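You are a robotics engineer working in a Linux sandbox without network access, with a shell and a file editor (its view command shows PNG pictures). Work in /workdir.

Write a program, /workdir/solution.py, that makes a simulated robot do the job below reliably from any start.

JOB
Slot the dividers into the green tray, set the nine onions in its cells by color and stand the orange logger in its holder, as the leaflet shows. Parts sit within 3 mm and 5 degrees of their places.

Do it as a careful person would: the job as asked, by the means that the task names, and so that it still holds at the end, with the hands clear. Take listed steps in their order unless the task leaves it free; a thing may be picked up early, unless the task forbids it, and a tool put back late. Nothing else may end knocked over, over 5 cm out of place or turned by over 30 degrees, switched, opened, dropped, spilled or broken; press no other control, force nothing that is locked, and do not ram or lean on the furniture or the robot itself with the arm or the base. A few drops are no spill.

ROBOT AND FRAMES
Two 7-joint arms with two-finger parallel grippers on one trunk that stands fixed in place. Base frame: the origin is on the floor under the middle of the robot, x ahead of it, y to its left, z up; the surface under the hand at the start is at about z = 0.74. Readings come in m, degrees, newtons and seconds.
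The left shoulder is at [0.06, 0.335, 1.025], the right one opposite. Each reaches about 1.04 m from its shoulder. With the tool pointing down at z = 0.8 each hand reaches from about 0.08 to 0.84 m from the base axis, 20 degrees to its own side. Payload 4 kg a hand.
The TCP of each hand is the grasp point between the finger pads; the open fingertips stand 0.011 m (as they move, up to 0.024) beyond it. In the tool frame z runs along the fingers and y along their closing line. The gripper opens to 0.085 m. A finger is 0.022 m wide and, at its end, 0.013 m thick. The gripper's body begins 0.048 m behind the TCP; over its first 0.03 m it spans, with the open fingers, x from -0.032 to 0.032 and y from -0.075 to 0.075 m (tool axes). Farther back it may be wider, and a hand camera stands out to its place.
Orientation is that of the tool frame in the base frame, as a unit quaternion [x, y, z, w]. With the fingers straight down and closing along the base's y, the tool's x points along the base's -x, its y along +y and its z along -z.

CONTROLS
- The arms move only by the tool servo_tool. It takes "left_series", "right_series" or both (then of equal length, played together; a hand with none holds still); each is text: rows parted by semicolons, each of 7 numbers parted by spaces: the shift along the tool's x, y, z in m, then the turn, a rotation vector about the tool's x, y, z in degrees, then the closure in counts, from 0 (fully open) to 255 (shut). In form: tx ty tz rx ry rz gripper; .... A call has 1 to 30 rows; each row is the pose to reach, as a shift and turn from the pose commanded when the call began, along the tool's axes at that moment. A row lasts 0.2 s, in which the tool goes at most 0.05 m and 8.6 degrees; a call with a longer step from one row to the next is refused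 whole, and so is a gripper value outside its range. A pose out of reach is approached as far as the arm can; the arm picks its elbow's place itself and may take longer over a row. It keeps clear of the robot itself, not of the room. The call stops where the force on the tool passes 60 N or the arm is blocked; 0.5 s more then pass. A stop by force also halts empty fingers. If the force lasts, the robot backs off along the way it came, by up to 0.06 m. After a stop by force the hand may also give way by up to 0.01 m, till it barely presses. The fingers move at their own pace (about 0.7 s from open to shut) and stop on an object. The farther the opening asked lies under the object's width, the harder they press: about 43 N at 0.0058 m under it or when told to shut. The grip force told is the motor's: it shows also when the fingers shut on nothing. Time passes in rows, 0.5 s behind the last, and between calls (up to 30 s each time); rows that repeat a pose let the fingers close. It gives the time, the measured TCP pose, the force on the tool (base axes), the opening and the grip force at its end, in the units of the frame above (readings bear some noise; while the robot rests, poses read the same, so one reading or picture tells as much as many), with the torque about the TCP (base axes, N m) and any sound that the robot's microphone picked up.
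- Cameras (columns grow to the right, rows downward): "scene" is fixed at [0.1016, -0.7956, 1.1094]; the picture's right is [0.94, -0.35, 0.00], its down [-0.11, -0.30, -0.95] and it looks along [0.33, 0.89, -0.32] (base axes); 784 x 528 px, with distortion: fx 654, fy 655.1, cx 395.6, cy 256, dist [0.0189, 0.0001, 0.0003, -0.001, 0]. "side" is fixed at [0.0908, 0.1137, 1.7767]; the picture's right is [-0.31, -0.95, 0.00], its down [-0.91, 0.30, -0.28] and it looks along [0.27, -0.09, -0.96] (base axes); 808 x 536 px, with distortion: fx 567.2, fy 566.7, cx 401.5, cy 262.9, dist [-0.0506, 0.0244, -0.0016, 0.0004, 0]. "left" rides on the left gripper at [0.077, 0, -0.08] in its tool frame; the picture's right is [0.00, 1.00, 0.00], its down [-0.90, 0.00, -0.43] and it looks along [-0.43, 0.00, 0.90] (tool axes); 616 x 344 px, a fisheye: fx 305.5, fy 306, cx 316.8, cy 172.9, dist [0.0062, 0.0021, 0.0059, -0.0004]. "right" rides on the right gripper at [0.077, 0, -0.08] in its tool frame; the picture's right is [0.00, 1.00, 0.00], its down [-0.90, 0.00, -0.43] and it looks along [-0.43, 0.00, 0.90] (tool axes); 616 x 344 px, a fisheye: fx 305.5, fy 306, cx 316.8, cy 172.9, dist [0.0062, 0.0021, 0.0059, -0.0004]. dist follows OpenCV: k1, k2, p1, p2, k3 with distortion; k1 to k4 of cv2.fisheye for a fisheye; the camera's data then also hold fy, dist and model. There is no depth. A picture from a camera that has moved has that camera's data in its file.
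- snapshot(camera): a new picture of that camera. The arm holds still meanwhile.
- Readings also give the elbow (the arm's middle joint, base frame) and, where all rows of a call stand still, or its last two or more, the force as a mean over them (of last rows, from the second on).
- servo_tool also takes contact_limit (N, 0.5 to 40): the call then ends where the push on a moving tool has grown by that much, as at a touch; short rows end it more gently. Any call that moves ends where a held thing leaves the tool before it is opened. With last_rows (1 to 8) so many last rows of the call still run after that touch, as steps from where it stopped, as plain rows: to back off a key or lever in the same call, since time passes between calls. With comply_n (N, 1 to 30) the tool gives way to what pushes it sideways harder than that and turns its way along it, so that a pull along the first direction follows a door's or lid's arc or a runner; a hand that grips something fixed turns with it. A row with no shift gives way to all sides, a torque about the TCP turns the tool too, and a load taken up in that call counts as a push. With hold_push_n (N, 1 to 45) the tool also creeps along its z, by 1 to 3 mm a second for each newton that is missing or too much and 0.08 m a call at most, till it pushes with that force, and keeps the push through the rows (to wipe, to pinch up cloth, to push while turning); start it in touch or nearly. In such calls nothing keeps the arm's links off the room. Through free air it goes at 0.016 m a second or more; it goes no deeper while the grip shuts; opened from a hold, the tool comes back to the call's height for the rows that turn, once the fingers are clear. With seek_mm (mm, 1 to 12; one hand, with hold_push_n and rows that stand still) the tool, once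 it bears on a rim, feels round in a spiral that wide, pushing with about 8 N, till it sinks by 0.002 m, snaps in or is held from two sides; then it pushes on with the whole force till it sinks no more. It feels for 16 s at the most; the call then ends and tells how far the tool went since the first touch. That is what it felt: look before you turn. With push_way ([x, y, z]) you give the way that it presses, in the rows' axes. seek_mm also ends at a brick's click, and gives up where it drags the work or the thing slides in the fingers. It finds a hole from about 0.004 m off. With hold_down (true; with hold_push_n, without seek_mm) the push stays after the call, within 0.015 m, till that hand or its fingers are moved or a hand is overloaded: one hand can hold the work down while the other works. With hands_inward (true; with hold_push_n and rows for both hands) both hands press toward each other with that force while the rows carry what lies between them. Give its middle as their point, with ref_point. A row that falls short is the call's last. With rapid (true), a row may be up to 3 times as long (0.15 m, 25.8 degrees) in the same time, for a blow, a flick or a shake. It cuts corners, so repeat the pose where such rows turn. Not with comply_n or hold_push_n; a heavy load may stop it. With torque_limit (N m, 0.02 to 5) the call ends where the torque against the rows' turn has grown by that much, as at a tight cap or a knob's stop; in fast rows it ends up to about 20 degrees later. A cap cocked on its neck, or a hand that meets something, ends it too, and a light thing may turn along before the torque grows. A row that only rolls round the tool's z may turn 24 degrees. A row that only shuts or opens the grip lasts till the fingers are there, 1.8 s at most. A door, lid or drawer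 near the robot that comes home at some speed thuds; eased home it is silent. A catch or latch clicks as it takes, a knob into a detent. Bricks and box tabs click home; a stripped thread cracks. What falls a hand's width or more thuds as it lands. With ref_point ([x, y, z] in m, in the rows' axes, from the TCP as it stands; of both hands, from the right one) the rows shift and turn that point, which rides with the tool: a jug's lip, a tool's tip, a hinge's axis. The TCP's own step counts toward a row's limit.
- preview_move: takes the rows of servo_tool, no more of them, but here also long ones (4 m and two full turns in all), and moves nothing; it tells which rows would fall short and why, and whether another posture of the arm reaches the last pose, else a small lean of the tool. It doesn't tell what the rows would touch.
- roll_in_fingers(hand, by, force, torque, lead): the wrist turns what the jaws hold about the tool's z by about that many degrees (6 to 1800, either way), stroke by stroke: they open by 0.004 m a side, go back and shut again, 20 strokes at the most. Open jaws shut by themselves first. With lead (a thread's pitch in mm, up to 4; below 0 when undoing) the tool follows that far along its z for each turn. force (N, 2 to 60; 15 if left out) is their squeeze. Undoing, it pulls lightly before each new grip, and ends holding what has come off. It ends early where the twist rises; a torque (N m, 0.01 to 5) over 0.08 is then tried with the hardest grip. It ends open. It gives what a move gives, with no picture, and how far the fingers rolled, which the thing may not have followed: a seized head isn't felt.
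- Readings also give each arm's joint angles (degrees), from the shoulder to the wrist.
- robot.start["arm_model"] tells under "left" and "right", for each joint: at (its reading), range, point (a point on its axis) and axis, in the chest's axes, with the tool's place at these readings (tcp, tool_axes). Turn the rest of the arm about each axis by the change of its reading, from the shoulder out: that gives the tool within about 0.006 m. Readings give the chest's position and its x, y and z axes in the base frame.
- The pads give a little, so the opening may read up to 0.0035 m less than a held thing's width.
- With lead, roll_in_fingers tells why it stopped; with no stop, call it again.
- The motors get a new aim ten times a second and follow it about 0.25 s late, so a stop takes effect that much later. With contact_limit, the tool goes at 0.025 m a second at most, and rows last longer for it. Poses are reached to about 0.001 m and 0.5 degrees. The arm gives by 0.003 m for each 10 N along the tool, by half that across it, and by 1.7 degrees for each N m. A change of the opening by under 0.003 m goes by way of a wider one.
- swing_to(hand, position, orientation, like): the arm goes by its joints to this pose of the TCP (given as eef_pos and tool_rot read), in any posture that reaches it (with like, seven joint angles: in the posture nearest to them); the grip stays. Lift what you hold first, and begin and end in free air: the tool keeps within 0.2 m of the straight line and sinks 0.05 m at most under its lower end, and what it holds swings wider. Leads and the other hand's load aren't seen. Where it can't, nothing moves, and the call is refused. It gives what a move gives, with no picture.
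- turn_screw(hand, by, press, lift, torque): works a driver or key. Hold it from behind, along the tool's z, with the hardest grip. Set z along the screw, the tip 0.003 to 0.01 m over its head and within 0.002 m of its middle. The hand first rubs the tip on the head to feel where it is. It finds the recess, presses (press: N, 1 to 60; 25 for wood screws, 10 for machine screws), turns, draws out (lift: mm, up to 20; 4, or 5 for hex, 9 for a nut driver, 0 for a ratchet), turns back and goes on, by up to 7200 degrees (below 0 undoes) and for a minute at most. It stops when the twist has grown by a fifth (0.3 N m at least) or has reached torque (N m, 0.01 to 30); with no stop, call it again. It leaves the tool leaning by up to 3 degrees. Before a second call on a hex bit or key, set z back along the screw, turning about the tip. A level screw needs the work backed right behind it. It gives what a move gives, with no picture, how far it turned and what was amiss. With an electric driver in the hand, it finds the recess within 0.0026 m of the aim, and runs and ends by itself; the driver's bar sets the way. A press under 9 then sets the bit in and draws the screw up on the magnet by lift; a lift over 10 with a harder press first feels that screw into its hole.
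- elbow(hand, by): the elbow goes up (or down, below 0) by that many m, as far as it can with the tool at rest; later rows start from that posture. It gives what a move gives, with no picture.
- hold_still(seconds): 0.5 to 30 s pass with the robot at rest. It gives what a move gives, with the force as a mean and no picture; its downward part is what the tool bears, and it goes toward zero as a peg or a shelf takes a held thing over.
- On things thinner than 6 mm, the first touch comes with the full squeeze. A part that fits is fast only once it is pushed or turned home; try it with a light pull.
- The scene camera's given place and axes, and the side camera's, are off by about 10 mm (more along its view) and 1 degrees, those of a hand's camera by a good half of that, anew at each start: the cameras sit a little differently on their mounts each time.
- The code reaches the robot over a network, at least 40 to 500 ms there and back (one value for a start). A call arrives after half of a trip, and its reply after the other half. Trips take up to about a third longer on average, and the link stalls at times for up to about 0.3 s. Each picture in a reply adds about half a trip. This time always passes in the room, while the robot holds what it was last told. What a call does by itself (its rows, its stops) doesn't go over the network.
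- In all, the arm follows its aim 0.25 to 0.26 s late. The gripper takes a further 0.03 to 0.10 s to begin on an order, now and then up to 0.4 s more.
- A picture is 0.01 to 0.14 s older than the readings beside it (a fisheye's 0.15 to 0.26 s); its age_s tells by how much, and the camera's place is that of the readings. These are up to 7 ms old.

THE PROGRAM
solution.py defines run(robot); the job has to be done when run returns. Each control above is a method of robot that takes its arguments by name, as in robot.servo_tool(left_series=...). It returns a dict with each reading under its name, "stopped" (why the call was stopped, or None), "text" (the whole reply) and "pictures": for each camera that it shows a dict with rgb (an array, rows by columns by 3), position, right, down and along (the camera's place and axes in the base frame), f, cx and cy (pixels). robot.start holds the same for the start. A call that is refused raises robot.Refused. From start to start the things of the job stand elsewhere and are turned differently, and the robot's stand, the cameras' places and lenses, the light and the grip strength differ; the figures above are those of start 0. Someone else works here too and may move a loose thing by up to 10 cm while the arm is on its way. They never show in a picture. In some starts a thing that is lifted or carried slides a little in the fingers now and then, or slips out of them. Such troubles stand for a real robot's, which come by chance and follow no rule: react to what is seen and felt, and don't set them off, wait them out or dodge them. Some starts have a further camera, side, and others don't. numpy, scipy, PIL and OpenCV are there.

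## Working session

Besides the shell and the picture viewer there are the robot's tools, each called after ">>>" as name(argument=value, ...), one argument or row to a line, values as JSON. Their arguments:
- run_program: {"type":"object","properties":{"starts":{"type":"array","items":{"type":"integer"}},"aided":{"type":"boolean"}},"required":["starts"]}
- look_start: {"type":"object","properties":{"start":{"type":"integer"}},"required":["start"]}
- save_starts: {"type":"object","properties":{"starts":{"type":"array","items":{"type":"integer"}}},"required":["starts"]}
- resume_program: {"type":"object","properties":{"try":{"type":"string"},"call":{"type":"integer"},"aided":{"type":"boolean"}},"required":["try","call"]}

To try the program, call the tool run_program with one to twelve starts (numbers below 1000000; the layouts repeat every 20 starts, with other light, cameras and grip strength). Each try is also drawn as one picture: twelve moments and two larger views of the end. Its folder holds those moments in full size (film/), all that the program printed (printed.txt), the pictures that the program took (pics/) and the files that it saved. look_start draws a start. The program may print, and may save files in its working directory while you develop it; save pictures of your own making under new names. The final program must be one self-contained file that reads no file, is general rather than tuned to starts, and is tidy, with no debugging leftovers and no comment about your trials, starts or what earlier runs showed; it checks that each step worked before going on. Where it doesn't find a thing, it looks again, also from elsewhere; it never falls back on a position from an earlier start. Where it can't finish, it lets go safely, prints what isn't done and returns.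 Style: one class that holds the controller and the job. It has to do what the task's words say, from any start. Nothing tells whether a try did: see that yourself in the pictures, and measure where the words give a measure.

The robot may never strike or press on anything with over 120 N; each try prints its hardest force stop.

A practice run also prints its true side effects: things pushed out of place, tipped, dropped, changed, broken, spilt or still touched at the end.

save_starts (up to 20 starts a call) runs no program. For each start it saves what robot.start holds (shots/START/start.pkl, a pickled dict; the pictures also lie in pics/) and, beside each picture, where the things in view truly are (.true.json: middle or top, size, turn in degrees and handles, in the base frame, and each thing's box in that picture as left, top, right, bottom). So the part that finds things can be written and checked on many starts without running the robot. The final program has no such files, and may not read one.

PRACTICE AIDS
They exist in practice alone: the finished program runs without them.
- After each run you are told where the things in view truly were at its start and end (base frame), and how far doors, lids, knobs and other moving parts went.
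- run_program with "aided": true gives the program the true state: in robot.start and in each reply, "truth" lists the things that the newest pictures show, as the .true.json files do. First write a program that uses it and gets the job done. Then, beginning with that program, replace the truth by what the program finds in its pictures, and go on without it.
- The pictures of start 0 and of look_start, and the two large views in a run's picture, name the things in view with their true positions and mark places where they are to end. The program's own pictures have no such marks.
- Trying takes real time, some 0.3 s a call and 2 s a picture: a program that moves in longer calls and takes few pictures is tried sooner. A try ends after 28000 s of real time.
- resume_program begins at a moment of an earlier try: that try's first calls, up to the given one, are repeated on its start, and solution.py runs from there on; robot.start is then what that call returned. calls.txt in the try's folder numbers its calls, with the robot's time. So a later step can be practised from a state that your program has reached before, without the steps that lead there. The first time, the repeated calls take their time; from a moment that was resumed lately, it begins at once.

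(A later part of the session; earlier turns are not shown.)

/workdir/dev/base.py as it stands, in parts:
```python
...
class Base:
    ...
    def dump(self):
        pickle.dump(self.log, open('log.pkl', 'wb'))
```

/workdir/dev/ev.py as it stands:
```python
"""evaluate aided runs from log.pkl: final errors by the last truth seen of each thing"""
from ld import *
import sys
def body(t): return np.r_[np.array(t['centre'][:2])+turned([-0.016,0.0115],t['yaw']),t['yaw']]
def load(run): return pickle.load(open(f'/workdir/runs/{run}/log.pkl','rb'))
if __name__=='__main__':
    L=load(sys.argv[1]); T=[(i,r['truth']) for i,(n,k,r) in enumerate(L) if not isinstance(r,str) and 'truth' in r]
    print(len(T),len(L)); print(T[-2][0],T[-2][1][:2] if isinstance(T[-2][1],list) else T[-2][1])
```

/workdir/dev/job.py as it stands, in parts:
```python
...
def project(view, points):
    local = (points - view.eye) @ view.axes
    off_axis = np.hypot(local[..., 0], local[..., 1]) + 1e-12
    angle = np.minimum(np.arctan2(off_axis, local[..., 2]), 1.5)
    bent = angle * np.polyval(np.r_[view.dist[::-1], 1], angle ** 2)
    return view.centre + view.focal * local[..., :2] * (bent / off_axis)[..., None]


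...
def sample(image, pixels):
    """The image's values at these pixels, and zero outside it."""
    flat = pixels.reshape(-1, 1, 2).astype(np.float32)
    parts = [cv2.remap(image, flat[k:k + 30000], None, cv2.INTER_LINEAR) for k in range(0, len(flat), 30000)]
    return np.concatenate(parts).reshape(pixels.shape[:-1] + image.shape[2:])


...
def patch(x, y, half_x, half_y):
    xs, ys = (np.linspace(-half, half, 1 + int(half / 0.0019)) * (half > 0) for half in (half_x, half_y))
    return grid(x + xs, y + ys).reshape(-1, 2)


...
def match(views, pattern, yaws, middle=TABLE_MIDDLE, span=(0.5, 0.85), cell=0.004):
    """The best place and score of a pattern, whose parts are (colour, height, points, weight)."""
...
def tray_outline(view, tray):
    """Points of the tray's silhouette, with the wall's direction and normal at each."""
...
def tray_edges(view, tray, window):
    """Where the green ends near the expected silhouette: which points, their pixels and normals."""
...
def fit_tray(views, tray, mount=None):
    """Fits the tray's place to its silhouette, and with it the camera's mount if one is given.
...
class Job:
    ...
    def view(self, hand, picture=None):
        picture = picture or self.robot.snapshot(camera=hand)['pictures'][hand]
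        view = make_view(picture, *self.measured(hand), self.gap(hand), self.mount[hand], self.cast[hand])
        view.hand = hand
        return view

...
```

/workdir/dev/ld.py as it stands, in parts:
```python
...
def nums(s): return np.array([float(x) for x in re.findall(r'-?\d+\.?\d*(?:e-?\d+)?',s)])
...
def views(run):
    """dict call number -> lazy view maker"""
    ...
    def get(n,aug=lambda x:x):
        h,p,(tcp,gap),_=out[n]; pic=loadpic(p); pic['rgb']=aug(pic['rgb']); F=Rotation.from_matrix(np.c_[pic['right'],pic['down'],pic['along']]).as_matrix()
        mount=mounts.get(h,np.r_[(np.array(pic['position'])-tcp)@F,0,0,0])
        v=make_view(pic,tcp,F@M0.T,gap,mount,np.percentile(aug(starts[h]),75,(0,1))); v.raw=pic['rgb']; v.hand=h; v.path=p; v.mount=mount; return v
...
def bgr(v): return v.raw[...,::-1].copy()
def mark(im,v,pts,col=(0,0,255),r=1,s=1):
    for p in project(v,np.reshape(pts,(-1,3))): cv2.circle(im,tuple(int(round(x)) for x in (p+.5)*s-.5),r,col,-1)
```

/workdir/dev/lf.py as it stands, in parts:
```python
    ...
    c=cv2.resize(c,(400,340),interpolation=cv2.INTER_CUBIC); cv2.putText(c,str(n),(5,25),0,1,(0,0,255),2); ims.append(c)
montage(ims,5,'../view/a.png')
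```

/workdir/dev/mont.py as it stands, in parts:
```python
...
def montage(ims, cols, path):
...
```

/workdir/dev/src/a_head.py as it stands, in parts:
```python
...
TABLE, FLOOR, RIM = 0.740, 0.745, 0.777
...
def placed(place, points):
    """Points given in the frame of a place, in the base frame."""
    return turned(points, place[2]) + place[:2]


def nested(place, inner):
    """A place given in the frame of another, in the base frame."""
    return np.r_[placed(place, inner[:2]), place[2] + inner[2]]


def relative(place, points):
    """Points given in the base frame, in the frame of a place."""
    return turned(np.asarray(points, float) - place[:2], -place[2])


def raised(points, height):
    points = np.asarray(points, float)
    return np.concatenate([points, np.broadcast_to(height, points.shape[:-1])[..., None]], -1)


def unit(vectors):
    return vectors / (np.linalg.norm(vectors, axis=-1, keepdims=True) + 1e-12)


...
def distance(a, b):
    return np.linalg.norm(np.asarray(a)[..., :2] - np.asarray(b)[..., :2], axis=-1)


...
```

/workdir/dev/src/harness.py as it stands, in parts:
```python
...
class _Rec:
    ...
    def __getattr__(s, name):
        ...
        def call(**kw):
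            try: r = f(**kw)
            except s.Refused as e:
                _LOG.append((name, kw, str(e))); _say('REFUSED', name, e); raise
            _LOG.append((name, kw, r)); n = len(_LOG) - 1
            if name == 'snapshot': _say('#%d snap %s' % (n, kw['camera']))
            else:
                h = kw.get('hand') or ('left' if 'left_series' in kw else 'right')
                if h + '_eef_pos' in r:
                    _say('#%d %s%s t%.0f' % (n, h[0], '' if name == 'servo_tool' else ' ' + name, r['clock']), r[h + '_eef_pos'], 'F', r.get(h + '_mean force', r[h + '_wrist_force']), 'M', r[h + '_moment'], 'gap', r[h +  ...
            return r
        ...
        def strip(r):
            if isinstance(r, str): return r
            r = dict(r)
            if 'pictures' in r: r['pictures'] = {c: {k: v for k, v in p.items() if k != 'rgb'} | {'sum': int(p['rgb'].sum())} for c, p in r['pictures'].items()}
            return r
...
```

>>> run_program(
  starts=[104,105,107,108,116,119,123,137],
  aided=true,
)

```text
start 104: the program ran to its end; ended at 1101 s after 525 calls; force stops 0; side effects: none; picture: runs/019_start104/film.png
truly, at the start (base frame, m): trial tray middle [0.37, 0.119, 0.758], turned 174.0 degrees; white divider middle [0.379, 0.361, 0.766], turned 24.0 degrees; blue divider middle [0.349, 0.427, 0.766], turned 24.0 degrees; white divider middle [0.394, 0.328, 0.766], turned 24.0 degrees; blue divider middle [0.364, 0.394, 0.766], turned 24.0 degrees; humidity logger middle [0.583, 0.346, 0.769], turned 30.0 degrees; small white onion middle [0.4, -0.188, 0.761], turned 104.0 degrees; small brown onion middle [0.454, -0.269, 0.762], turned -102.0 degrees; small red onion middle [0.293, -0.074, 0.761], turned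 121.0 degrees; small brown onion middle [0.478, -0.108, 0.762], turned 31.0 degrees; small red onion middle [0.26, -0.246, 0.761], turned 85.0 degrees; small white onion middle [0.548, -0.206, 0.761], turned -70.0 degrees; small red onion middle [0.326, -0.232, 0.761], turned 179.0 degrees; small white onion middle [0.385, -0.092, 0.761], turned 143.0 degrees; small brown onion middle [0.253, -0.157, 0.762], turned 54.0 degrees; wooden comb stand middle [0.372, 0.377, 0.75], turned -66.0 degrees
truly, at the end (base frame, m): trial tray middle [0.374, 0.116, 0.758], turned 174.0 degrees; white divider middle [0.385, 0.066, 0.761], turned -6.0 degrees; blue divider middle [0.349, 0.107, 0.761], turned -96.0 degrees; white divider middle [0.392, 0.14, 0.761], turned -6.0 degrees; blue divider middle [0.428, 0.099, 0.761], turned -96.0 degrees; humidity logger middle [0.243, 0.039, 0.774], turned -10.0 degrees; small white onion middle [0.379, 0.03, 0.766], turned 110.0 degrees; small brown onion middle [0.395, 0.176, 0.767], turned -68.0 degrees; small red onion middle [0.461, 0.021, 0.766], turned 126.0 degrees; small brown onion middle [0.469, 0.096, 0.767], turned 27.0 degrees; small red onion middle [0.388, 0.103, 0.766], turned 61.0 degrees; small white onion middle [0.475, 0.167, 0.766], turned 3.0 degrees; small red onion middle [0.317, 0.186, 0.766], turned -174.0 degrees; small white onion middle [0.308, 0.111, 0.766], turned 138.0 degrees; small brown onion middle [0.301, 0.038, 0.767], turned 69.0 degrees; brown mailer left inner wall middle [0.363, -0.556, 0.741], turned to 0.0 degrees (shut 90.0, open 0.0)
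truly, parts that move: brown mailer left inner wall turns from 90 (shut) to 0 (open) degrees: 0 at the start, 0 to 0 on the way, 0 at the end; brown mailer left outer wall turns from 90 (shut) to 0 (open) degrees: -0 at the start, -0 to -0 on the way, -0 at the end
calls 526 secs 1072 fails []

start 105: the program ran to its end; ended at 1277 s after 540 calls; force stops 0; side effects: none; picture: runs/019_start105/film.png
truly, at the start (base frame, m): trial tray middle [0.355, 0.16, 0.758], turned -87.0 degrees; white divider middle [0.347, 0.425, 0.766], turned -15.0 degrees; blue divider middle [0.366, 0.495, 0.766], turned -15.0 degrees; white divider middle [0.337, 0.39, 0.766], turned -15.0 degrees; blue divider middle [0.356, 0.46, 0.766], turned -15.0 degrees; humidity logger middle [0.517, 0.303, 0.769], turned -17.0 degrees; small white onion middle [0.39, -0.137, 0.761], turned -139.0 degrees; small brown onion middle [0.459, -0.283, 0.762], turned -126.0 degrees; small red onion middle [0.269, -0.075, 0.761], turned 150.0 degrees; small brown onion middle [0.452, -0.041, 0.762], turned 4.0 degrees; small red onion middle [0.285, -0.338, 0.761], turned 90.0 degrees; small white onion middle [0.548, -0.144, 0.761], turned 127.0 degrees; small red onion middle [0.359, -0.28, 0.761], turned -7.0 degrees; small white onion middle [0.357, -0.042, 0.761], turned -83.0 degrees; small brown onion middle [0.301, -0.208, 0.762], turned 74.0 degrees; leaflet middle [0.732, 0.26, 0.873], turned -101.0 degrees
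truly, at the end (base frame, m): trial tray middle [0.357, 0.157, 0.758], turned -87.0 degrees; white divider middle [0.403, 0.175, 0.761], turned -87.0 degrees; blue divider middle [0.369, 0.133, 0.761], turned 3.0 degrees; white divider middle [0.33, 0.171, 0.761], turned -87.0 degrees; blue divider middle [0.365, 0.213, 0.761], turned 3.0 degrees; humidity logger middle [0.407, 0.013, 0.752], turned -24.0 degrees; small white onion middle [0.44, 0.178, 0.766], turned -127.0 degrees; small brown onion middle [0.292, 0.169, 0.767], turned -91.0 degrees; small red onion middle [0.366, 0.173, 0.766], turned 172.0 degrees; small brown onion middle [0.445, 0.097, 0.767], turned 6.0 degrees; small red onion middle [0.435, 0.258, 0.766], turned 123.0 degrees; small white onion middle [0.288, 0.249, 0.766], turned 152.0 degrees; small red onion middle [0.298, 0.089, 0.766], turned 15.0 degrees; small white onion middle [0.372, 0.093, 0.766], turned -70.0 degrees; small brown onion middle [0.361, 0.253, 0.767], turned 106.0 degrees; brown mailer left inner wall middle [0.363, -0.556, 0.741], turned to 0.0 degrees (shut 90.0, open 0.0)
truly, parts that move: brown mailer left inner wall turns from 90 (shut) to 0 (open) degrees: 0 at the start, 0 to 0 on the way, 0 at the end
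FAULT fill_seat ('logger', (np.float64(0.138), np.float64(0.079))) the fingers met something above the logger
calls 541 secs 1235 fails ["'the fingers met something above the logger')"]

start 107: the program ran to its end; ended at 1383 s after 558 calls; force stops 0; side effects: none; picture: runs/019_start107/film.png
truly, at the start (base frame, m): trial tray middle [0.538, 0.11, 0.758], turned -87.0 degrees; white divider middle [0.495, 0.366, 0.766], turned 5.0 degrees; blue divider middle [0.489, 0.438, 0.766], turned 5.0 degrees; white divider middle [0.499, 0.33, 0.766], turned 5.0 degrees; blue divider middle [0.492, 0.402, 0.766], turned 5.0 degrees; humidity logger middle [0.777, 0.331, 0.769], turned -133.0 degrees; small white onion middle [0.436, -0.218, 0.761], turned -118.0 degrees; small brown onion middle [0.574, -0.302, 0.762], turned -96.0 degrees; small red onion middle [0.38, -0.103, 0.761], turned -151.0 degrees; small brown onion middle [0.545, -0.09, 0.762], turned -8.0 degrees; small red onion middle [0.454, -0.402, 0.761], turned 169.0 degrees; small white onion middle [0.666, -0.153, 0.761], turned 176.0 degrees; small red onion middle [0.386, -0.313, 0.761], turned -26.0 degrees; small white onion middle [0.469, -0.108, 0.761], turned 65.0 degrees; small brown onion middle [0.356, -0.198, 0.762], turned 90.0 degrees; wooden comb stand middle [0.494, 0.384, 0.75], turned -85.0 degrees
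truly, at the end (base frame, m): trial tray middle [0.54, 0.107, 0.758], turned -86.0 degrees; white divider middle [0.587, 0.125, 0.761], turned -86.0 degrees; blue divider middle [0.553, 0.083, 0.761], turned 4.0 degrees; white divider middle [0.513, 0.121, 0.761], turned -86.0 degrees; blue divider middle [0.547, 0.163, 0.761], turned 4.0 degrees; humidity logger middle [0.637, -0.01, 0.774], turned 77.0 degrees; small white onion middle [0.471, 0.199, 0.766], turned -94.0 degrees; small brown onion middle [0.475, 0.12, 0.767], turned -51.0 degrees; small red onion middle [0.618, 0.207, 0.766], turned -138.0 degrees; small brown onion middle [0.629, 0.048, 0.767], turned -5.0 degrees; small red onion middle [0.48, 0.039, 0.766], turned -136.0 degrees; small white onion middle [0.555, 0.043, 0.766], turned -179.0 degrees; small red onion middle [0.551, 0.125, 0.766], turned 18.0 degrees; small white onion middle [0.622, 0.129, 0.766], turned 78.0 degrees; small brown onion middle [0.544, 0.203, 0.767], turned 113.0 degrees; driver module middle [0.414, 0.621, 0.764], turned -90.0 degrees
truly, parts that move: brown mailer left inner wall turns from 90 (shut) to 0 (open) degrees: 0 at the start, 0 to 0 on the way, 0 at the end
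calls 559 secs 1293 fails ["'the fingers missed the logger')"]

start 108: the program ran to its end; ended at 1166 s after 547 calls; force stops 0; side effects: none; picture: runs/019_start108/film.png
truly, at the start (base frame, m): trial tray middle [0.431, 0.117, 0.758], turned -90.0 degrees; white divider middle [0.352, 0.352, 0.766], turned -20.0 degrees; blue divider middle [0.377, 0.419, 0.766], turned -20.0 degrees; white divider middle [0.339, 0.318, 0.766], turned -20.0 degrees; blue divider middle [0.364, 0.385, 0.766], turned -20.0 degrees; humidity logger middle [0.507, 0.289, 0.769], turned 58.0 degrees; small white onion middle [0.352, -0.248, 0.761], turned -101.0 degrees; small brown onion middle [0.549, -0.205, 0.762], turned -102.0 degrees; small red onion middle [0.278, -0.111, 0.761], turned 161.0 degrees; small brown onion middle [0.5, -0.111, 0.762], turned 24.0 degrees; small red onion middle [0.316, -0.406, 0.761], turned 80.0 degrees; small white onion middle [0.465, -0.236, 0.761], turned 117.0 degrees; small red onion middle [0.547, -0.366, 0.761], turned 140.0 degrees; small white onion middle [0.368, -0.105, 0.761], turned 121.0 degrees; small brown onion middle [0.275, -0.209, 0.762], turned 64.0 degrees; wooden comb stand middle [0.358, 0.369, 0.75], turned -110.0 degrees
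truly, at the end (base frame, m): trial tray middle [0.433, 0.113, 0.758], turned -90.0 degrees; white divider middle [0.481, 0.128, 0.761], turned -90.0 degrees; blue divider middle [0.444, 0.089, 0.761], turned 0.0 degrees; white divider middle [0.407, 0.129, 0.761], turned -90.0 degrees; blue divider middle [0.445, 0.168, 0.761], turned 0.0 degrees; humidity logger middle [0.522, -0.01, 0.774], turned -77.0 degrees; small white onion middle [0.37, 0.209, 0.766], turned -80.0 degrees; small brown onion middle [0.518, 0.048, 0.767], turned -101.0 degrees; small red onion middle [0.517, 0.208, 0.766], turned 179.0 degrees; small brown onion middle [0.371, 0.13, 0.767], turned 35.0 degrees; small red onion middle [0.446, 0.129, 0.766], turned 141.0 degrees; small white onion middle [0.444, 0.048, 0.766], turned 125.0 degrees; small red onion middle [0.369, 0.048, 0.766], turned -179.0 degrees; small white onion middle [0.518, 0.128, 0.766], turned 121.0 degrees; small brown onion middle [0.444, 0.208, 0.767], turned 92.0 degrees; air nozzle middle [0.369, 0.621, 0.763], turned 180.0 degrees
truly, parts that move: brown mailer left inner wall turns from 90 (shut) to 0 (open) degrees: 0 at the start, 0 to 0 on the way, 0 at the end
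calls 548 secs 1146 fails []

start 116: the program ran to its end; ended at 1415 s after 561 calls; force stops 0; side effects: none; picture: runs/019_start116/film.png
truly, at the start (base frame, m): trial tray middle [0.504, 0.124, 0.758], turned -1.0 degrees; white divider middle [0.452, 0.355, 0.766], turned -13.0 degrees; blue divider middle [0.468, 0.425, 0.766], turned -13.0 degrees; white divider middle [0.444, 0.32, 0.766], turned -13.0 degrees; blue divider middle [0.46, 0.39, 0.766], turned -13.0 degrees; humidity logger middle [0.598, 0.311, 0.769], turned -174.0 degrees; small white onion middle [0.461, -0.154, 0.761], turned -177.0 degrees; small brown onion middle [0.528, -0.319, 0.762], turned -88.0 degrees; small red onion middle [0.36, -0.053, 0.761], turned 141.0 degrees; small brown onion middle [0.565, -0.118, 0.762], turned 4.0 degrees; small red onion middle [0.336, -0.285, 0.761], turned 92.0 degrees; small white onion middle [0.539, -0.197, 0.761], turned -124.0 degrees; small red onion middle [0.449, -0.31, 0.761], turned 51.0 degrees; small white onion middle [0.529, -0.051, 0.761], turned 1.0 degrees; small brown onion middle [0.36, -0.202, 0.762], turned 50.0 degrees; wooden comb stand middle [0.456, 0.373, 0.75], turned -103.0 degrees
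truly, at the end (base frame, m): trial tray middle [0.505, 0.118, 0.758], turned 0.0 degrees; white divider middle [0.49, 0.166, 0.761], turned 0.0 degrees; blue divider middle [0.53, 0.129, 0.761], turned -90.0 degrees; white divider middle [0.489, 0.092, 0.761], turned 0.0 degrees; blue divider middle [0.45, 0.129, 0.761], turned -90.0 degrees; humidity logger middle [0.628, 0.207, 0.774], turned 6.0 degrees; small white onion middle [0.491, 0.205, 0.766], turned -174.0 degrees; small brown onion middle [0.409, 0.129, 0.767], turned -40.0 degrees; small red onion middle [0.569, 0.054, 0.766], turned 150.0 degrees; small brown onion middle [0.57, 0.203, 0.767], turned -5.0 degrees; small red onion middle [0.489, 0.129, 0.766], turned 112.0 degrees; small white onion middle [0.409, 0.057, 0.766], turned -95.0 degrees; small red onion middle [0.409, 0.205, 0.766], turned 100.0 degrees; small white onion middle [0.569, 0.128, 0.766], turned -9.0 degrees; small brown onion middle [0.49, 0.056, 0.767], turned 84.0 degrees; driver module middle [0.364, 0.621, 0.764], turned -90.0 degrees
truly, parts that move: brown mailer left inner wall turns from 90 (shut) to 0 (open) degrees: 0 at the start, 0 to 0 on the way, 0 at the end
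calls 562 secs 1270 fails ["'the brown onion is off its place')"]

start 119: the program ran to its end; ended at 1098 s after 481 calls; force stops 0; side effects: none; picture: runs/019_start119/film.png
truly, at the start (base frame, m): trial tray middle [0.521, 0.002, 0.758], turned -94.0 degrees; white divider middle [0.472, 0.227, 0.766], turned -6.0 degrees; blue divider middle [0.479, 0.299, 0.766], turned -6.0 degrees; white divider middle [0.468, 0.192, 0.766], turned -6.0 degrees; blue divider middle [0.476, 0.263, 0.766], turned -6.0 degrees; humidity logger middle [0.638, 0.265, 0.769], turned 74.0 degrees; small white onion middle [0.499, -0.368, 0.761], turned 19.0 degrees; small brown onion middle [0.615, -0.416, 0.762], turned -109.0 degrees; small red onion middle [0.38, -0.21, 0.761], turned 22.0 degrees; small brown onion middle [0.581, -0.212, 0.762], turned 22.0 degrees; small red onion middle [0.393, -0.47, 0.761], turned 41.0 degrees; small white onion middle [0.65, -0.304, 0.761], turned 162.0 degrees; small red onion middle [0.548, -0.502, 0.761], turned 120.0 degrees; small white onion middle [0.459, -0.216, 0.761], turned 133.0 degrees; small brown onion middle [0.391, -0.321, 0.762], turned 47.0 degrees; wooden comb stand middle [0.474, 0.245, 0.75], turned -96.0 degrees
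truly, at the end (base frame, m): trial tray middle [0.526, -0.003, 0.758], turned -94.0 degrees; white divider middle [0.575, 0.009, 0.761], turned -94.0 degrees; blue divider middle [0.535, -0.028, 0.761], turned -4.0 degrees; white divider middle [0.501, 0.015, 0.761], turned -94.0 degrees; blue divider middle [0.541, 0.052, 0.761], turned -4.0 degrees; humidity logger middle [0.606, -0.132, 0.774], turned -177.0 degrees; small white onion middle [0.47, 0.097, 0.766], turned 55.0 degrees; small brown onion middle [0.545, 0.091, 0.767], turned -62.0 degrees; small red onion middle [0.618, 0.087, 0.766], turned 37.0 degrees; small brown onion middle [0.607, -0.074, 0.767], turned 28.0 degrees; small red onion middle [0.458, -0.062, 0.766], turned 97.0 degrees; small white onion middle [0.613, 0.006, 0.766], turned -82.0 degrees; small red onion middle [0.537, 0.012, 0.766], turned 175.0 degrees; small white onion middle [0.533, -0.068, 0.766], turned 138.0 degrees; small brown onion middle [0.464, 0.017, 0.767], turned 83.0 degrees; driver module middle [0.414, 0.567, 0.764], turned -90.0 degrees
truly, parts that move: brown mailer left inner wall turns from 90 (shut) to 0 (open) degrees: 0 at the start, 0 to 0 on the way, 0 at the end
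calls 482 secs 1034 fails []

start 123: the program ran to its end; ended at 1452 s after 631 calls; force stops 0; side effects: none; picture: runs/019_start123/film.png
truly, at the start (base frame, m): trial tray middle [0.353, 0.13, 0.758], turned -94.0 degrees; white divider middle [0.354, 0.398, 0.766], turned -29.0 degrees; blue divider middle [0.388, 0.461, 0.766], turned -29.0 degrees; white divider middle [0.337, 0.366, 0.766], turned -29.0 degrees; blue divider middle [0.371, 0.43, 0.766], turned -29.0 degrees; humidity logger middle [0.525, 0.222, 0.769], turned -90.0 degrees; small white onion middle [0.392, -0.182, 0.761], turned -94.0 degrees; small brown onion middle [0.565, -0.21, 0.762], turned -76.0 degrees; small red onion middle [0.302, -0.093, 0.761], turned 116.0 degrees; small brown onion middle [0.533, 0.013, 0.762], turned 8.0 degrees; small red onion middle [0.276, -0.205, 0.761], turned 133.0 degrees; small white onion middle [0.525, -0.091, 0.761], turned 124.0 degrees; small red onion middle [0.516, -0.293, 0.761], turned -119.0 degrees; small white onion middle [0.437, -0.087, 0.761], turned 139.0 degrees; small brown onion middle [0.373, -0.253, 0.762], turned 69.0 degrees; leaflet middle [0.718, 0.141, 0.873], turned -83.0 degrees
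truly, at the end (base frame, m): trial tray middle [0.355, 0.127, 0.758], turned -94.0 degrees; white divider middle [0.404, 0.139, 0.761], turned -94.0 degrees; blue divider middle [0.365, 0.102, 0.761], turned -4.0 degrees; white divider middle [0.33, 0.144, 0.761], turned -94.0 degrees; blue divider middle [0.37, 0.182, 0.761], turned -4.0 degrees; humidity logger middle [0.317, -0.016, 0.752], turned 70.0 degrees; small white onion middle [0.362, 0.062, 0.766], turned -79.0 degrees; small brown onion middle [0.292, 0.147, 0.767], turned -49.0 degrees; small red onion middle [0.445, 0.217, 0.766], turned 131.0 degrees; small brown onion middle [0.435, 0.058, 0.767], turned -7.0 degrees; small red onion middle [0.287, 0.067, 0.766], turned 158.0 degrees; small white onion middle [0.298, 0.226, 0.766], turned 132.0 degrees; small red onion middle [0.365, 0.141, 0.766], turned -91.0 degrees; small white onion middle [0.439, 0.137, 0.766], turned 144.0 degrees; small brown onion middle [0.373, 0.222, 0.767], turned 96.0 degrees; brown mailer left inner wall middle [0.363, -0.556, 0.741], turned to 0.0 degrees (shut 90.0, open 0.0)
truly, parts that move: brown mailer left inner wall turns from 90 (shut) to 0 (open) degrees: 0 at the start, 0 to 0 on the way, 0 at the end
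FAULT fill_seat ('logger', (np.float64(0.138), np.float64(0.079))) the fingers met something above the logger
calls 632 secs 1348 fails ["'a white divider is not home in its slot')", "'the fingers met something above the logger')"]

start 137: the program ran to its end; ended at 1148 s after 516 calls; force stops 0; side effects: none; picture: runs/019_start137/film.png
truly, at the start (base frame, m): trial tray middle [0.45, 0.075, 0.758], turned -91.0 degrees; white divider middle [0.484, 0.305, 0.766], turned 6.0 degrees; blue divider middle [0.476, 0.376, 0.766], turned 6.0 degrees; white divider middle [0.488, 0.269, 0.766], turned 6.0 degrees; blue divider middle [0.48, 0.341, 0.766], turned 6.0 degrees; humidity logger middle [0.627, 0.196, 0.769], turned -143.0 degrees; small white onion middle [0.474, -0.235, 0.761], turned -122.0 degrees; small brown onion middle [0.565, -0.295, 0.762], turned -104.0 degrees; small red onion middle [0.383, -0.117, 0.761], turned 157.0 degrees; small brown onion middle [0.589, -0.116, 0.762], turned -13.0 degrees; small red onion middle [0.367, -0.298, 0.761], turned -99.0 degrees; small white onion middle [0.642, -0.21, 0.761], turned 172.0 degrees; small red onion middle [0.447, -0.374, 0.761], turned -83.0 degrees; small white onion middle [0.509, -0.111, 0.761], turned 157.0 degrees; small brown onion middle [0.381, -0.208, 0.762], turned -55.0 degrees; wooden comb stand middle [0.482, 0.323, 0.75], turned -84.0 degrees
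truly, at the end (base frame, m): trial tray middle [0.452, 0.072, 0.758], turned -92.0 degrees; white divider middle [0.501, 0.087, 0.761], turned -92.0 degrees; blue divider middle [0.462, 0.048, 0.761], turned -2.0 degrees; white divider middle [0.426, 0.089, 0.761], turned -92.0 degrees; blue divider middle [0.464, 0.127, 0.761], turned -2.0 degrees; humidity logger middle [0.539, -0.051, 0.774], turned 78.0 degrees; small white onion middle [0.536, 0.086, 0.766], turned -92.0 degrees; small brown onion middle [0.39, 0.089, 0.767], turned -64.0 degrees; small red onion middle [0.464, 0.088, 0.766], turned 167.0 degrees; small brown onion middle [0.466, 0.169, 0.767], turned -13.0 degrees; small red onion middle [0.539, 0.165, 0.766], turned -82.0 degrees; small white onion middle [0.462, 0.008, 0.766], turned 122.0 degrees; small red onion middle [0.388, 0.01, 0.766], turned -33.0 degrees; small white onion middle [0.393, 0.17, 0.766], turned 166.0 degrees; small brown onion middle [0.535, 0.005, 0.767], turned -37.0 degrees; driver module middle [0.414, 0.621, 0.764], turned -90.0 degrees
truly, parts that move: brown mailer left inner wall turns from 90 (shut) to 0 (open) degrees: 0 at the start, 0 to 0 on the way, 0 at the end
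calls 517 secs 1104 fails []
```

```bash
cd /workdir/dev; show(){ n=$(grep -n "$2" ../runs/$1/trace.txt | head -1 | cut -d: -f1); sed -n "$((n-$3)),$((n+$4))p" ../runs/$1/trace.txt | grep -v -E "loggers\(.*\[\]|> find_tray|< find_tray" | sed -E 's/ M \[[^]]*\]//; s/ J \[[^]]*\]//; s/^ +//' | cut -c1-$5; echo; }; show 019_start116 "off its place" 20 0 210; show 019_start123 "not home" 24 12 150; show 019_start107 "missed the logger" 12 0 150; grep -c topple ../runs/019_start107/trace.txt;  grep -n -E "topple|^!" ../runs/019_start1{05,07,23}/trace.txt | cut -c9-100 | uniq -f1
```

```text
#309 snap right
= fit_tray([view], [  0.4884   0.1282 359.7724]) -> [[  0.489    0.1287 359.8427], None]
> lower(right, [  0.4883   0.0542   0.7796 588.8427   0.2059])
#310 r t768 [0.4881, 0.0538, 0.8798] F [1.0, 0.0, -0.5] gap 0.0476 
#311 r t770 [0.4883, 0.0531, 0.8387] F [0.5, -1.0, -1.6] gap 0.0476 
#312 r t776 [0.4892, 0.0546, 0.7794] F [-0.2, -0.5, 0.3] gap 0.0476 STOP row 26 (right hand): the force on the tool changed by as much as
< lower True
> release(right, 0.005)
#313 r t778 [0.4892, 0.0547, 0.7793] F [-0.05, -0.3, 0.21] gap 0.054 
#314 r t780 [0.4895, 0.0539, 0.8151] F [-0.7, -0.3, 0.4] gap 0.054 
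> inspect_seat(brown onion, [0.0, -0.074])
#315 r t783 [0.4893, 0.0547, 0.8794] F [-0.5, -0.6, -1.3] gap 0.054 
#316 r t785 [0.4575, 0.0176, 0.9113] F [-0.4, 0.1, 0.7] gap 0.054 
#317 snap right
= fit_tray([view], [  0.489    0.1287 359.8427]) -> [[  0.4885   0.1283 359.7664], None]
= find_onions(view, level) -> [<brown 0.4911 0.0552 z0.745 r0.0244>, <brown 0.4067 0.1294 z0.745 r0.0246>]
< inspect_seat False
! fill_seat RuntimeError('the brown onion is off its place')

> release(left, 0.012)
#55 l t148 [0.4029, 0.1403, 0.7789] F [-0.36, 0.07, -0.09] gap 0.0159 
#56 l t150 [0.4026, 0.1411, 0.8138] F [-0.2, -0.7, -0.1] gap 0.0159 
#57 l t152 [0.4025, 0.1411, 0.8136] F [-0.13, 0.04, -0.16] gap 0.0853 
#58 l t154 [0.4033, 0.1423, 0.8796] F [0.1, -1.0, 1.1] gap 0.0853 
#59 l t157 [0.4451, 0.1399, 0.9102] F [0.2, 0.0, 0.2] gap 0.0853 
#60 snap left
= fit_tray([view], [  0.3658   0.1453 265.9665]) -> [[  0.3634   0.1448 265.3133], None]
= divider_miss(view, [  0.4002   0.1418 265.3133], white) -> 0.0048
> press_divider(left, [0.0, 0.037, 0.0])
#61 l t160 [0.4451, 0.1399, 0.9102] F [-0.1, -0.05, 0.06] gap 0.0001 
#62 l t163 [0.3949, 0.0672, 0.8802] F [-0.4, -0.2, 0.8] gap 0.0001 
#63 l t170 [0.3933, 0.0675, 0.8008] F [-1.7, 0.9, 5.3] gap 0.0001 
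#64 l t172 [0.3945, 0.0672, 0.881] F [0.0, -0.7, -0.3] gap 0.0001 
#65 l t174 [0.4066, 0.2169, 0.8798] F [-0.1, 0.4, 0.3] gap 0.0001 
#66 l t180 [0.4063, 0.2172, 0.8003] F [-1.6, 1.6, 6.9] gap 0.0001 
#67 l t183 [0.4069, 0.2174, 0.8807] F [-0.3, -0.1, 0.0] gap 0.0001 
#68 l t184 [0.4069, 0.2174, 0.8805] F [-0.19, -0.04, 0.06] gap 0.085 
#69 l t188 [0.4431, 0.1387, 0.9091] F [-1.1, -0.2, 0.6] gap 0.085 
#70 snap left
= fit_tray([view], [  0.3634   0.1448 265.3133]) -> [[  0.3622   0.1446 265.3148], None]
= divider_miss(view, [  0.3991   0.1416 265.3148], white) -> 0.0072
! fill_slot RuntimeError('a white divider is not home in its slot')
> fill_slot(white, [0.0, 0.037, 0.0])
#71 l t190 [0.443, 0.1388, 0.9091] F [0.03, -0.12, 0.04] gap 0.085 
#72 l t191 [0.4418, 0.138, 0.9104] F [-0.2, -0.6, -0.3] gap 0.085 
#73 snap left
= fit_tray([view], [  0.3622   0.1446 265.3148]) -> [[  0.3627   0.1445 265.4532], None]
= divider_miss(view, [  0.3996   0.1415 265.4532], white) -> 0.006
> press_divider(left, [0.0, 0.037, 0.0])
#74 l t193 [0.4418, 0.138, 0.9104] F [-0.17, -0.25, -0.15] gap 0.0 
#75 l t197 [0.3942, 0.0665, 0.88] F [0.1, 0.0, 0.2] gap 0.0 
#76 l t203 [0.3937, 0.0664, 0.8007] F [-0.1, 1.5, 7.5] gap 0.0 
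#77 l t206 [0.3936, 0.0667, 0.88] F [0.6, 0.3, -0.6] gap 0.0 

#440 l t1060 [0.4849, 0.1081, 0.968] F [0.3, -0.04, 0.06] gap 0.085 
#441 l t1064 [0.4513, -0.1294, 0.8808] F [-0.1, 0.2, -0.2] gap 0.085 
#442 snap left
= find_fallen_loggers(view, level) -> [<logger 0.4650 -0.1034 z0.740 r0.0120 lying60>]
= find_onions(view, level) -> []
> grasp(left, [  0.4683  -0.0978   0.7699 240.      20.    ], logger, [ 0.465  -0.1034  0.752 ], 0.024, 0.018)
#443 l t1071 [0.4513, -0.1291, 0.8809] F [-0.09, 0.36, 0.12] gap 0.0425 
#444 l t1073 [0.4691, -0.0977, 0.8799] F [-1.0, 0.3, 1.0] gap 0.0425 
#445 l t1075 [0.4682, -0.0967, 0.8086] F [0.1, 0.2, 0.7] gap 0.0425 
#446 l t1078 [0.4684, -0.0973, 0.7687] F [-0.3, 0.6, 0.2] gap 0.0425 
#447 l t1080 [0.4686, -0.0973, 0.7692] F [0.18, 0.1, 0.1] gap 0.0002 
! grasp RuntimeError('the fingers missed the logger')

3
019_start105/trace.txt:798:### topple
019_start105/trace.txt:976:! fill_seat RuntimeError('the fingers met something above the log
019_start105/trace.txt:1014:! fill_seat RuntimeError('the fingers met something above the lo
019_start107/trace.txt:809:### topple
019_start107/trace.txt:936:! fill_seat RuntimeError('the fingers missed the logger')
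019_start107/trace.txt:1038:### topple
019_start123/trace.txt:150:! fill_slot RuntimeError('a white divider is not home in its slot
019_start123/trace.txt:918:### topple
019_start123/trace.txt:1194:! fill_seat RuntimeError('the fingers met something above the lo
```

```bash
cd /workdir/dev; python3 - <<'E'
from ev import *
L=load('019_start107')
for n in range(425,460):
    if L[n][0]=='snapshot': print(n,[(t['centre'],t['yaw']) for t in L[n][2]['truth'] if 'logger' in t['name']],end=' ')
print()
L=load('019_start116')
for n in (309,317):
    T=L[n][2]['truth']; tr=body([t for t in T if 'tray' in t['name']][0]); print(n,tr,[(t['centre'],t.get('tilt'),np.round(1e3*relative(tr,t['centre'][:2]),1)) for t in T if 'brown' in t['name'] and distance(t['centre'],[.49,.055])<.06])
run='019_start123'; L=load(run); out,get=views(run); ims=[]
for n in [n for n in out if 36<n<125]:
    s=[l for l in open(f'../runs/{run}/trace.txt').read().split('#%d snap'%n)[1].splitlines()[1:3] if 'divider_miss' in l]
    if not s: continue
    T=L[n][2]['truth']; tr=body([t for t in T if 'tray' in t['name']][0]); print(n,tr,s[0].strip()[21:],[(t['centre'],t.get('tilt'),t.get('foot_top_z')) for t in T if 'divider' in t['name'] and t['centre'][1]<0.25])
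    if n in (60,70):
        v=get(n); im=cv2.resize(bgr(v)[:220],None,fx=2,fy=2,interpolation=cv2.INTER_CUBIC); slot=nums(s[0])[:3]; mark(im,v,raised(placed(slot,patch(0,-0.002*np.sign(relative(slot,v.eye[:2])[1]),0.09,0))[::3],RIM),s=2); mark(im,v,tray_outline(v,nested(slot,[0,-0.037,0]))[0],(0,255,255),s=2); ims.append(im)
montage(ims[1:],1,'../view/a.png')
E
```

```text
425 [([0.457, -0.117, 0.752], -29.0)] 427 [([0.457, -0.117, 0.752], -29.0)] 429 [([0.457, -0.117, 0.752], -29.0)] 431 [([0.457, -0.117, 0.752], -29.0)] 433 [([0.457, -0.117, 0.752], -29.0)] 435 [([0.457, -0.117, 0.752], -29.0)] 437 [([0.457, -0.117, 0.752], -29.0)] 439 [([0.457, -0.117, 0.752], -29.0)] 442 [([0.457, -0.117, 0.752], -29.0)] 451 [([0.429, -0.028, 0.752], 65.0)] 454 [([0.429, -0.028, 0.752], 65.0)] 456 [([0.429, -0.028, 0.752], 65.0)] 458 [([0.429, -0.028, 0.752], 65.0)] 
309 [0.489  0.1295 0.    ] [([0.477, 0.043, 0.897], 2, array([-12. , -86.5]))]
317 [0.489  0.1295 0.    ] [([0.491, 0.056, 0.767], 0, array([  2. , -73.5]))]
37 [  0.3656   0.1452 -94.    ] [  0.3994   0.1433 265.5899], white) -> inf []
60 [  0.3666   0.1442 -94.    ] [  0.4002   0.1418 265.3133], white) -> 0.0048 [([0.403, 0.14, 0.761], 0, [0.745, 0.777])]
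70 [  0.3666   0.1442 -94.    ] [  0.3991   0.1416 265.3148], white) -> 0.0072 [([0.403, 0.14, 0.761], 0, [0.745, 0.777])]
73 [  0.3666   0.1442 -94.    ] [  0.3996   0.1415 265.4532], white) -> 0.006 [([0.403, 0.14, 0.761], 0, [0.745, 0.777])]
83 [  0.3666   0.1442 -94.    ] [  0.4001   0.1417 265.4518], white) -> 0.0052 [([0.403, 0.14, 0.761], 0, [0.745, 0.777])]
86 [  0.3666   0.1442 -94.    ] [  0.4007   0.1414 265.3804], white) -> 0.0044 [([0.403, 0.14, 0.761], 0, [0.745, 0.777])]
96 [  0.3666   0.1442 -94.    ] [  0.4006   0.1416 265.3238], white) -> 0.0044 [([0.403, 0.14, 0.761], 0, [0.745, 0.777])]
99 [  0.3666   0.1442 -94.    ] [  0.3999   0.1415 265.6008], white) -> 0.0052 [([0.403, 0.14, 0.761], 0, [0.745, 0.777])]
109 [  0.3666   0.1442 -94.    ] [  0.3994   0.1416 265.4468], white) -> 0.006 [([0.403, 0.14, 0.761], 0, [0.745, 0.777])]
112 [  0.3666   0.1442 -94.    ] [  0.3988   0.1415 265.419 ], white) -> 0.0072 [([0.403, 0.14, 0.761], 0, [0.745, 0.777])]
122 [  0.3666   0.1442 -94.    ] [  0.4001   0.1415 265.408 ], white) -> 0.0052 [([0.403, 0.14, 0.761], 0, [0.745, 0.777])]
```

View /workdir/view/a.png

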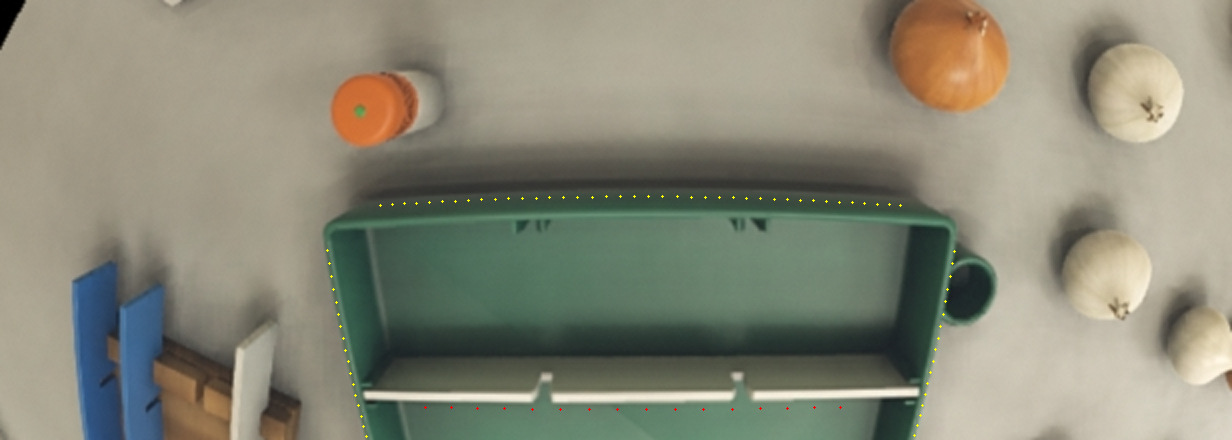

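```bash
cd /workdir/dev; cat > t32.py <<'E'
from ev import *
rows=[]
for run in sys.argv[2:]:
    run=os.path.basename(run); out,get=views(run); L=load(run); ctx=None; seen=0
    for l in open(f'/workdir/runs/{run}/trace.txt'):
        s=l.strip(); m=re.match(r'#(\d+) snap',s)
        if m: n=int(m[1])
        if 'topple' in s: break
        if s.startswith('> find_tray'): a=nums(s); ctx=('slot' if a[-1]==0.12 else 'insert' if a[-1]>0.09 else ('cup' if a[0]>0.13 else 'cell')+('-set' if a[-1]==0.06 else '-see'))
        if s.startswith('= fit_tray([view],') and ctx:
            T=[t for t in L[n][2]['truth'] if 'tray' in t['name']]
            if 'None' in s.split('->')[1][:6]: rows.append((ctx,run,n,np.nan,0,0)); continue
            if not T: continue
            r=nums(s.split('->')[1])[:3]; t=dict(T[0]); t['yaw']=r[2]; v=get(n); idx,_,_,w=tray_edges(v,r,3); c=np.bincount(idx[w==1]//40,minlength=4)
            rows.append((ctx,run,n,1e3*distance(r,body(t)),min(c[:2].sum(),c[2:].sum()),(w<1).sum()))
pickle.dump(rows,open(sys.argv[1],'wb'))
E
export OMP_NUM_THREADS=1; python3 t32.py /tmp/a.pkl ../runs/019_start1{04,05,07,08,16,19} & python3 t32.py /tmp/b.pkl ../runs/019_start1{23,37} ../runs/017_start1{01,03,11}; wait; cat > t33.py <<'E'
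import pickle,numpy as np
R=pickle.load(open('/tmp/a.pkl','rb'))+pickle.load(open('/tmp/b.pkl','rb'))
for k in sorted({r[0] for r in R}):
    for weak in (0,1):
        e=np.array([r[3] for r in R if r[0]==k and (r[4]<8)==weak])
        if len(e): print(k,'weak' if weak else 'good',len(e),'none',np.isnan(e).sum(),np.nanpercentile(e,[50,90,99,100]).round(1))
print([(r[0],r[1][9:],r[2],round(r[3],1),int(r[4])) for r in R if r[3]>1.5 and r[0]!='slot'])
E
python3 t33.py
```

```text
cell-see good 202 none 0 [0.8 1.3 1.6 2. ]
cell-set good 96 none 0 [0.8 1.4 1.8 2.2]
cell-set weak 4 none 0 [1.5 1.7 1.8 1.8]
cup-see good 13 none 0 [1.1 1.5 1.6 1.6]
cup-see weak 3 none 0 [1.5 1.7 1.8 1.8]
cup-set good 6 none 0 [1.1 2.3 2.9 3. ]
cup-set weak 9 none 0 [1.9 2.4 2.7 2.8]
insert good 44 none 0 [0.8 1.3 1.6 1.6]
slot good 95 none 0 [1.  2.5 4.2 4.9]
slot weak 7 none 2 [3.4 4.1 4.6 4.6]
[('cup-set', '104', 352, np.float64(3.0), 35), ('cup-see', '105', 381, np.float64(1.8), 2), ('cell-set', '107', 152, np.float64(1.5), 11), ('cup-see', '107', 341, np.float64(1.6), 25), ('cup-set', '107', 354, np.float64(2.4), 0), ('cup-set', '107', 360, np.float64(1.8), 0), ('cup-set', '107', 366, np.float64(2.2), 0), ('cup-set', '107', 372, np.float64(2.3), 0), ('cell-set', '108', 153, np.float64(2.2), 16), ('cup-set', '108', 356, np.float64(1.6), 0), ('insert', '116', 128, np.float64(1.6), 34), ('cell-set', '116', 287, np.float64(1.5), 35), ('cell-see', '116', 295, np.float64(1.6), 31), ('cell-see', '116', 297, np.float64(1.5), 29), ('cup-set', '116', 392, np.float64(1.7), 15), ('insert', '119', 76, np.float64(1.6), 36), ('cell-set', '123', 249, np.float64(1.7), 5), ('cell-set', '123', 271, np.float64(1.8), 6), ('cup-set', '123', 433, np.float64(2.8), 0), ('cup-set', '123', 439, np.float64(1.9), 0),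 ('cup-set', '137', 354, np.float64(1.7), 0), ('cell-set', '103', 152, np.float64(1.6), 12), ('cell-see', '111', 252, np.float64(1.6), 38), ('cell-see', '111', 254, np.float64(1.5), 41), ('cell-set', '111', 266, np.float64(1.7), 39), ('cell-see', '111', 274, np.float64(1.6), 41), ('cell-see', '111', 276, np.float64(1.7), 17), ('cell-set', '111', 288, np.float64(1.7), 27), ('cell-see', '111', 296, np.float64(2.0), 17), ('cell-see', '111', 298, np.float64(1.6), 29), ('cell-set', '111', 310, np.float64(1.6), 23)]
```

```bash
cd /workdir/dev; python3 - <<'E'
from ev import *
np.set_printoptions(precision=2,linewidth=220)
for run,n,yaw in (('019_start123',70,265.6),('019_start107',354,None),('019_start104',352,None)):
    L=load(run); out,get=views(run); v=get(n); t=dict([t for t in L[n][2]['truth'] if 'tray' in t['name']][0]); fit=nums(out[n][3].split('->')[1])[:3]; t['yaw']=yaw or fit[2]; tray=body(t)
    points,along,outward,facing=tray_outline(v,tray); px=project(v,points); nrm=unit(project(v,points+0.001*along)-px)[:,::-1]*[1,-1]; nrm*=np.sign(((project(v,points+0.001*outward)-px)*nrm).sum(1))[:,None]
    ok=sample(v.usable,px)>0.99; print(run,n,'eye',relative(tray,v.eye[:2])*1e3,'err',1e3*relative(tray,fit[:2]),'vis',np.bincount(np.flatnonzero(ok)//40,minlength=4),'facing',facing[::40],'used',np.bincount(tray_edges(v,fit,3)[0]//40,minlength=4))
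    for w in range(4):
        k=np.flatnonzero(ok&facing&(np.arange(160)//40==w))
        if len(k)>5:
            P=px[k][:,None]+np.arange(-10,7)[:,None]*nrm[k][:,None]; c=sample(v.rgb,P).mean(0); print(' light',c.mean(1)); print(' G-R  ',c[:,1]-c[:,0]); print(' chro ',(c[:,1]-c[:,0])/c.mean(1))
E
```

```text
019_start123 70 eye [ -2.1  158.36] err [-0.18 -4.52] vis [20 19 40 36] facing [False False  True False] used [13 19  9  6]
 light [0.41 0.4  0.39 0.39 0.4  0.41 0.43 0.44 0.42 0.37 0.33 0.33 0.33 0.36 0.4  0.43 0.44]
 G-R   [0.16 0.14 0.12 0.11 0.09 0.08 0.07 0.05 0.04 0.02 0.01 0.01 0.01 0.01 0.   0.   0.  ]
 chro  [0.38 0.34 0.31 0.27 0.24 0.2  0.16 0.12 0.09 0.06 0.04 0.03 0.02 0.02 0.01 0.01 0.  ]
019_start107 354 eye [183.81 119.22] err [-0.05 -2.36] vis [40  7 40  0] facing [ True False  True False] used [29  6 31  0]
 light [0.67 0.61 0.56 0.53 0.51 0.5  0.5  0.5  0.5  0.51 0.54 0.6  0.65 0.66 0.66 0.68 0.7 ]
 G-R   [0.28 0.28 0.28 0.26 0.24 0.21 0.19 0.17 0.14 0.12 0.09 0.06 0.04 0.03 0.03 0.03 0.03]
 chro  [0.41 0.46 0.5  0.49 0.46 0.42 0.37 0.33 0.28 0.23 0.17 0.1  0.06 0.05 0.04 0.04 0.04]
 light [0.3  0.3  0.32 0.41 0.53 0.56 0.51 0.45 0.49 0.49 0.43 0.41 0.41 0.42 0.44 0.46 0.47]
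 G-R   [0.12 0.12 0.14 0.17 0.21 0.23 0.21 0.16 0.11 0.05 0.02 0.01 0.01 0.   0.   0.   0.  ]
 chro  [0.39 0.41 0.44 0.42 0.4  0.41 0.42 0.37 0.22 0.11 0.05 0.02 0.01 0.01 0.01 0.01 0.01]
019_start104 352 eye [ 93.03 107.96] err [ 0.63 -2.9 ] vis [40  0  9 39] facing [False False False False] used [35  0  9 26]
```

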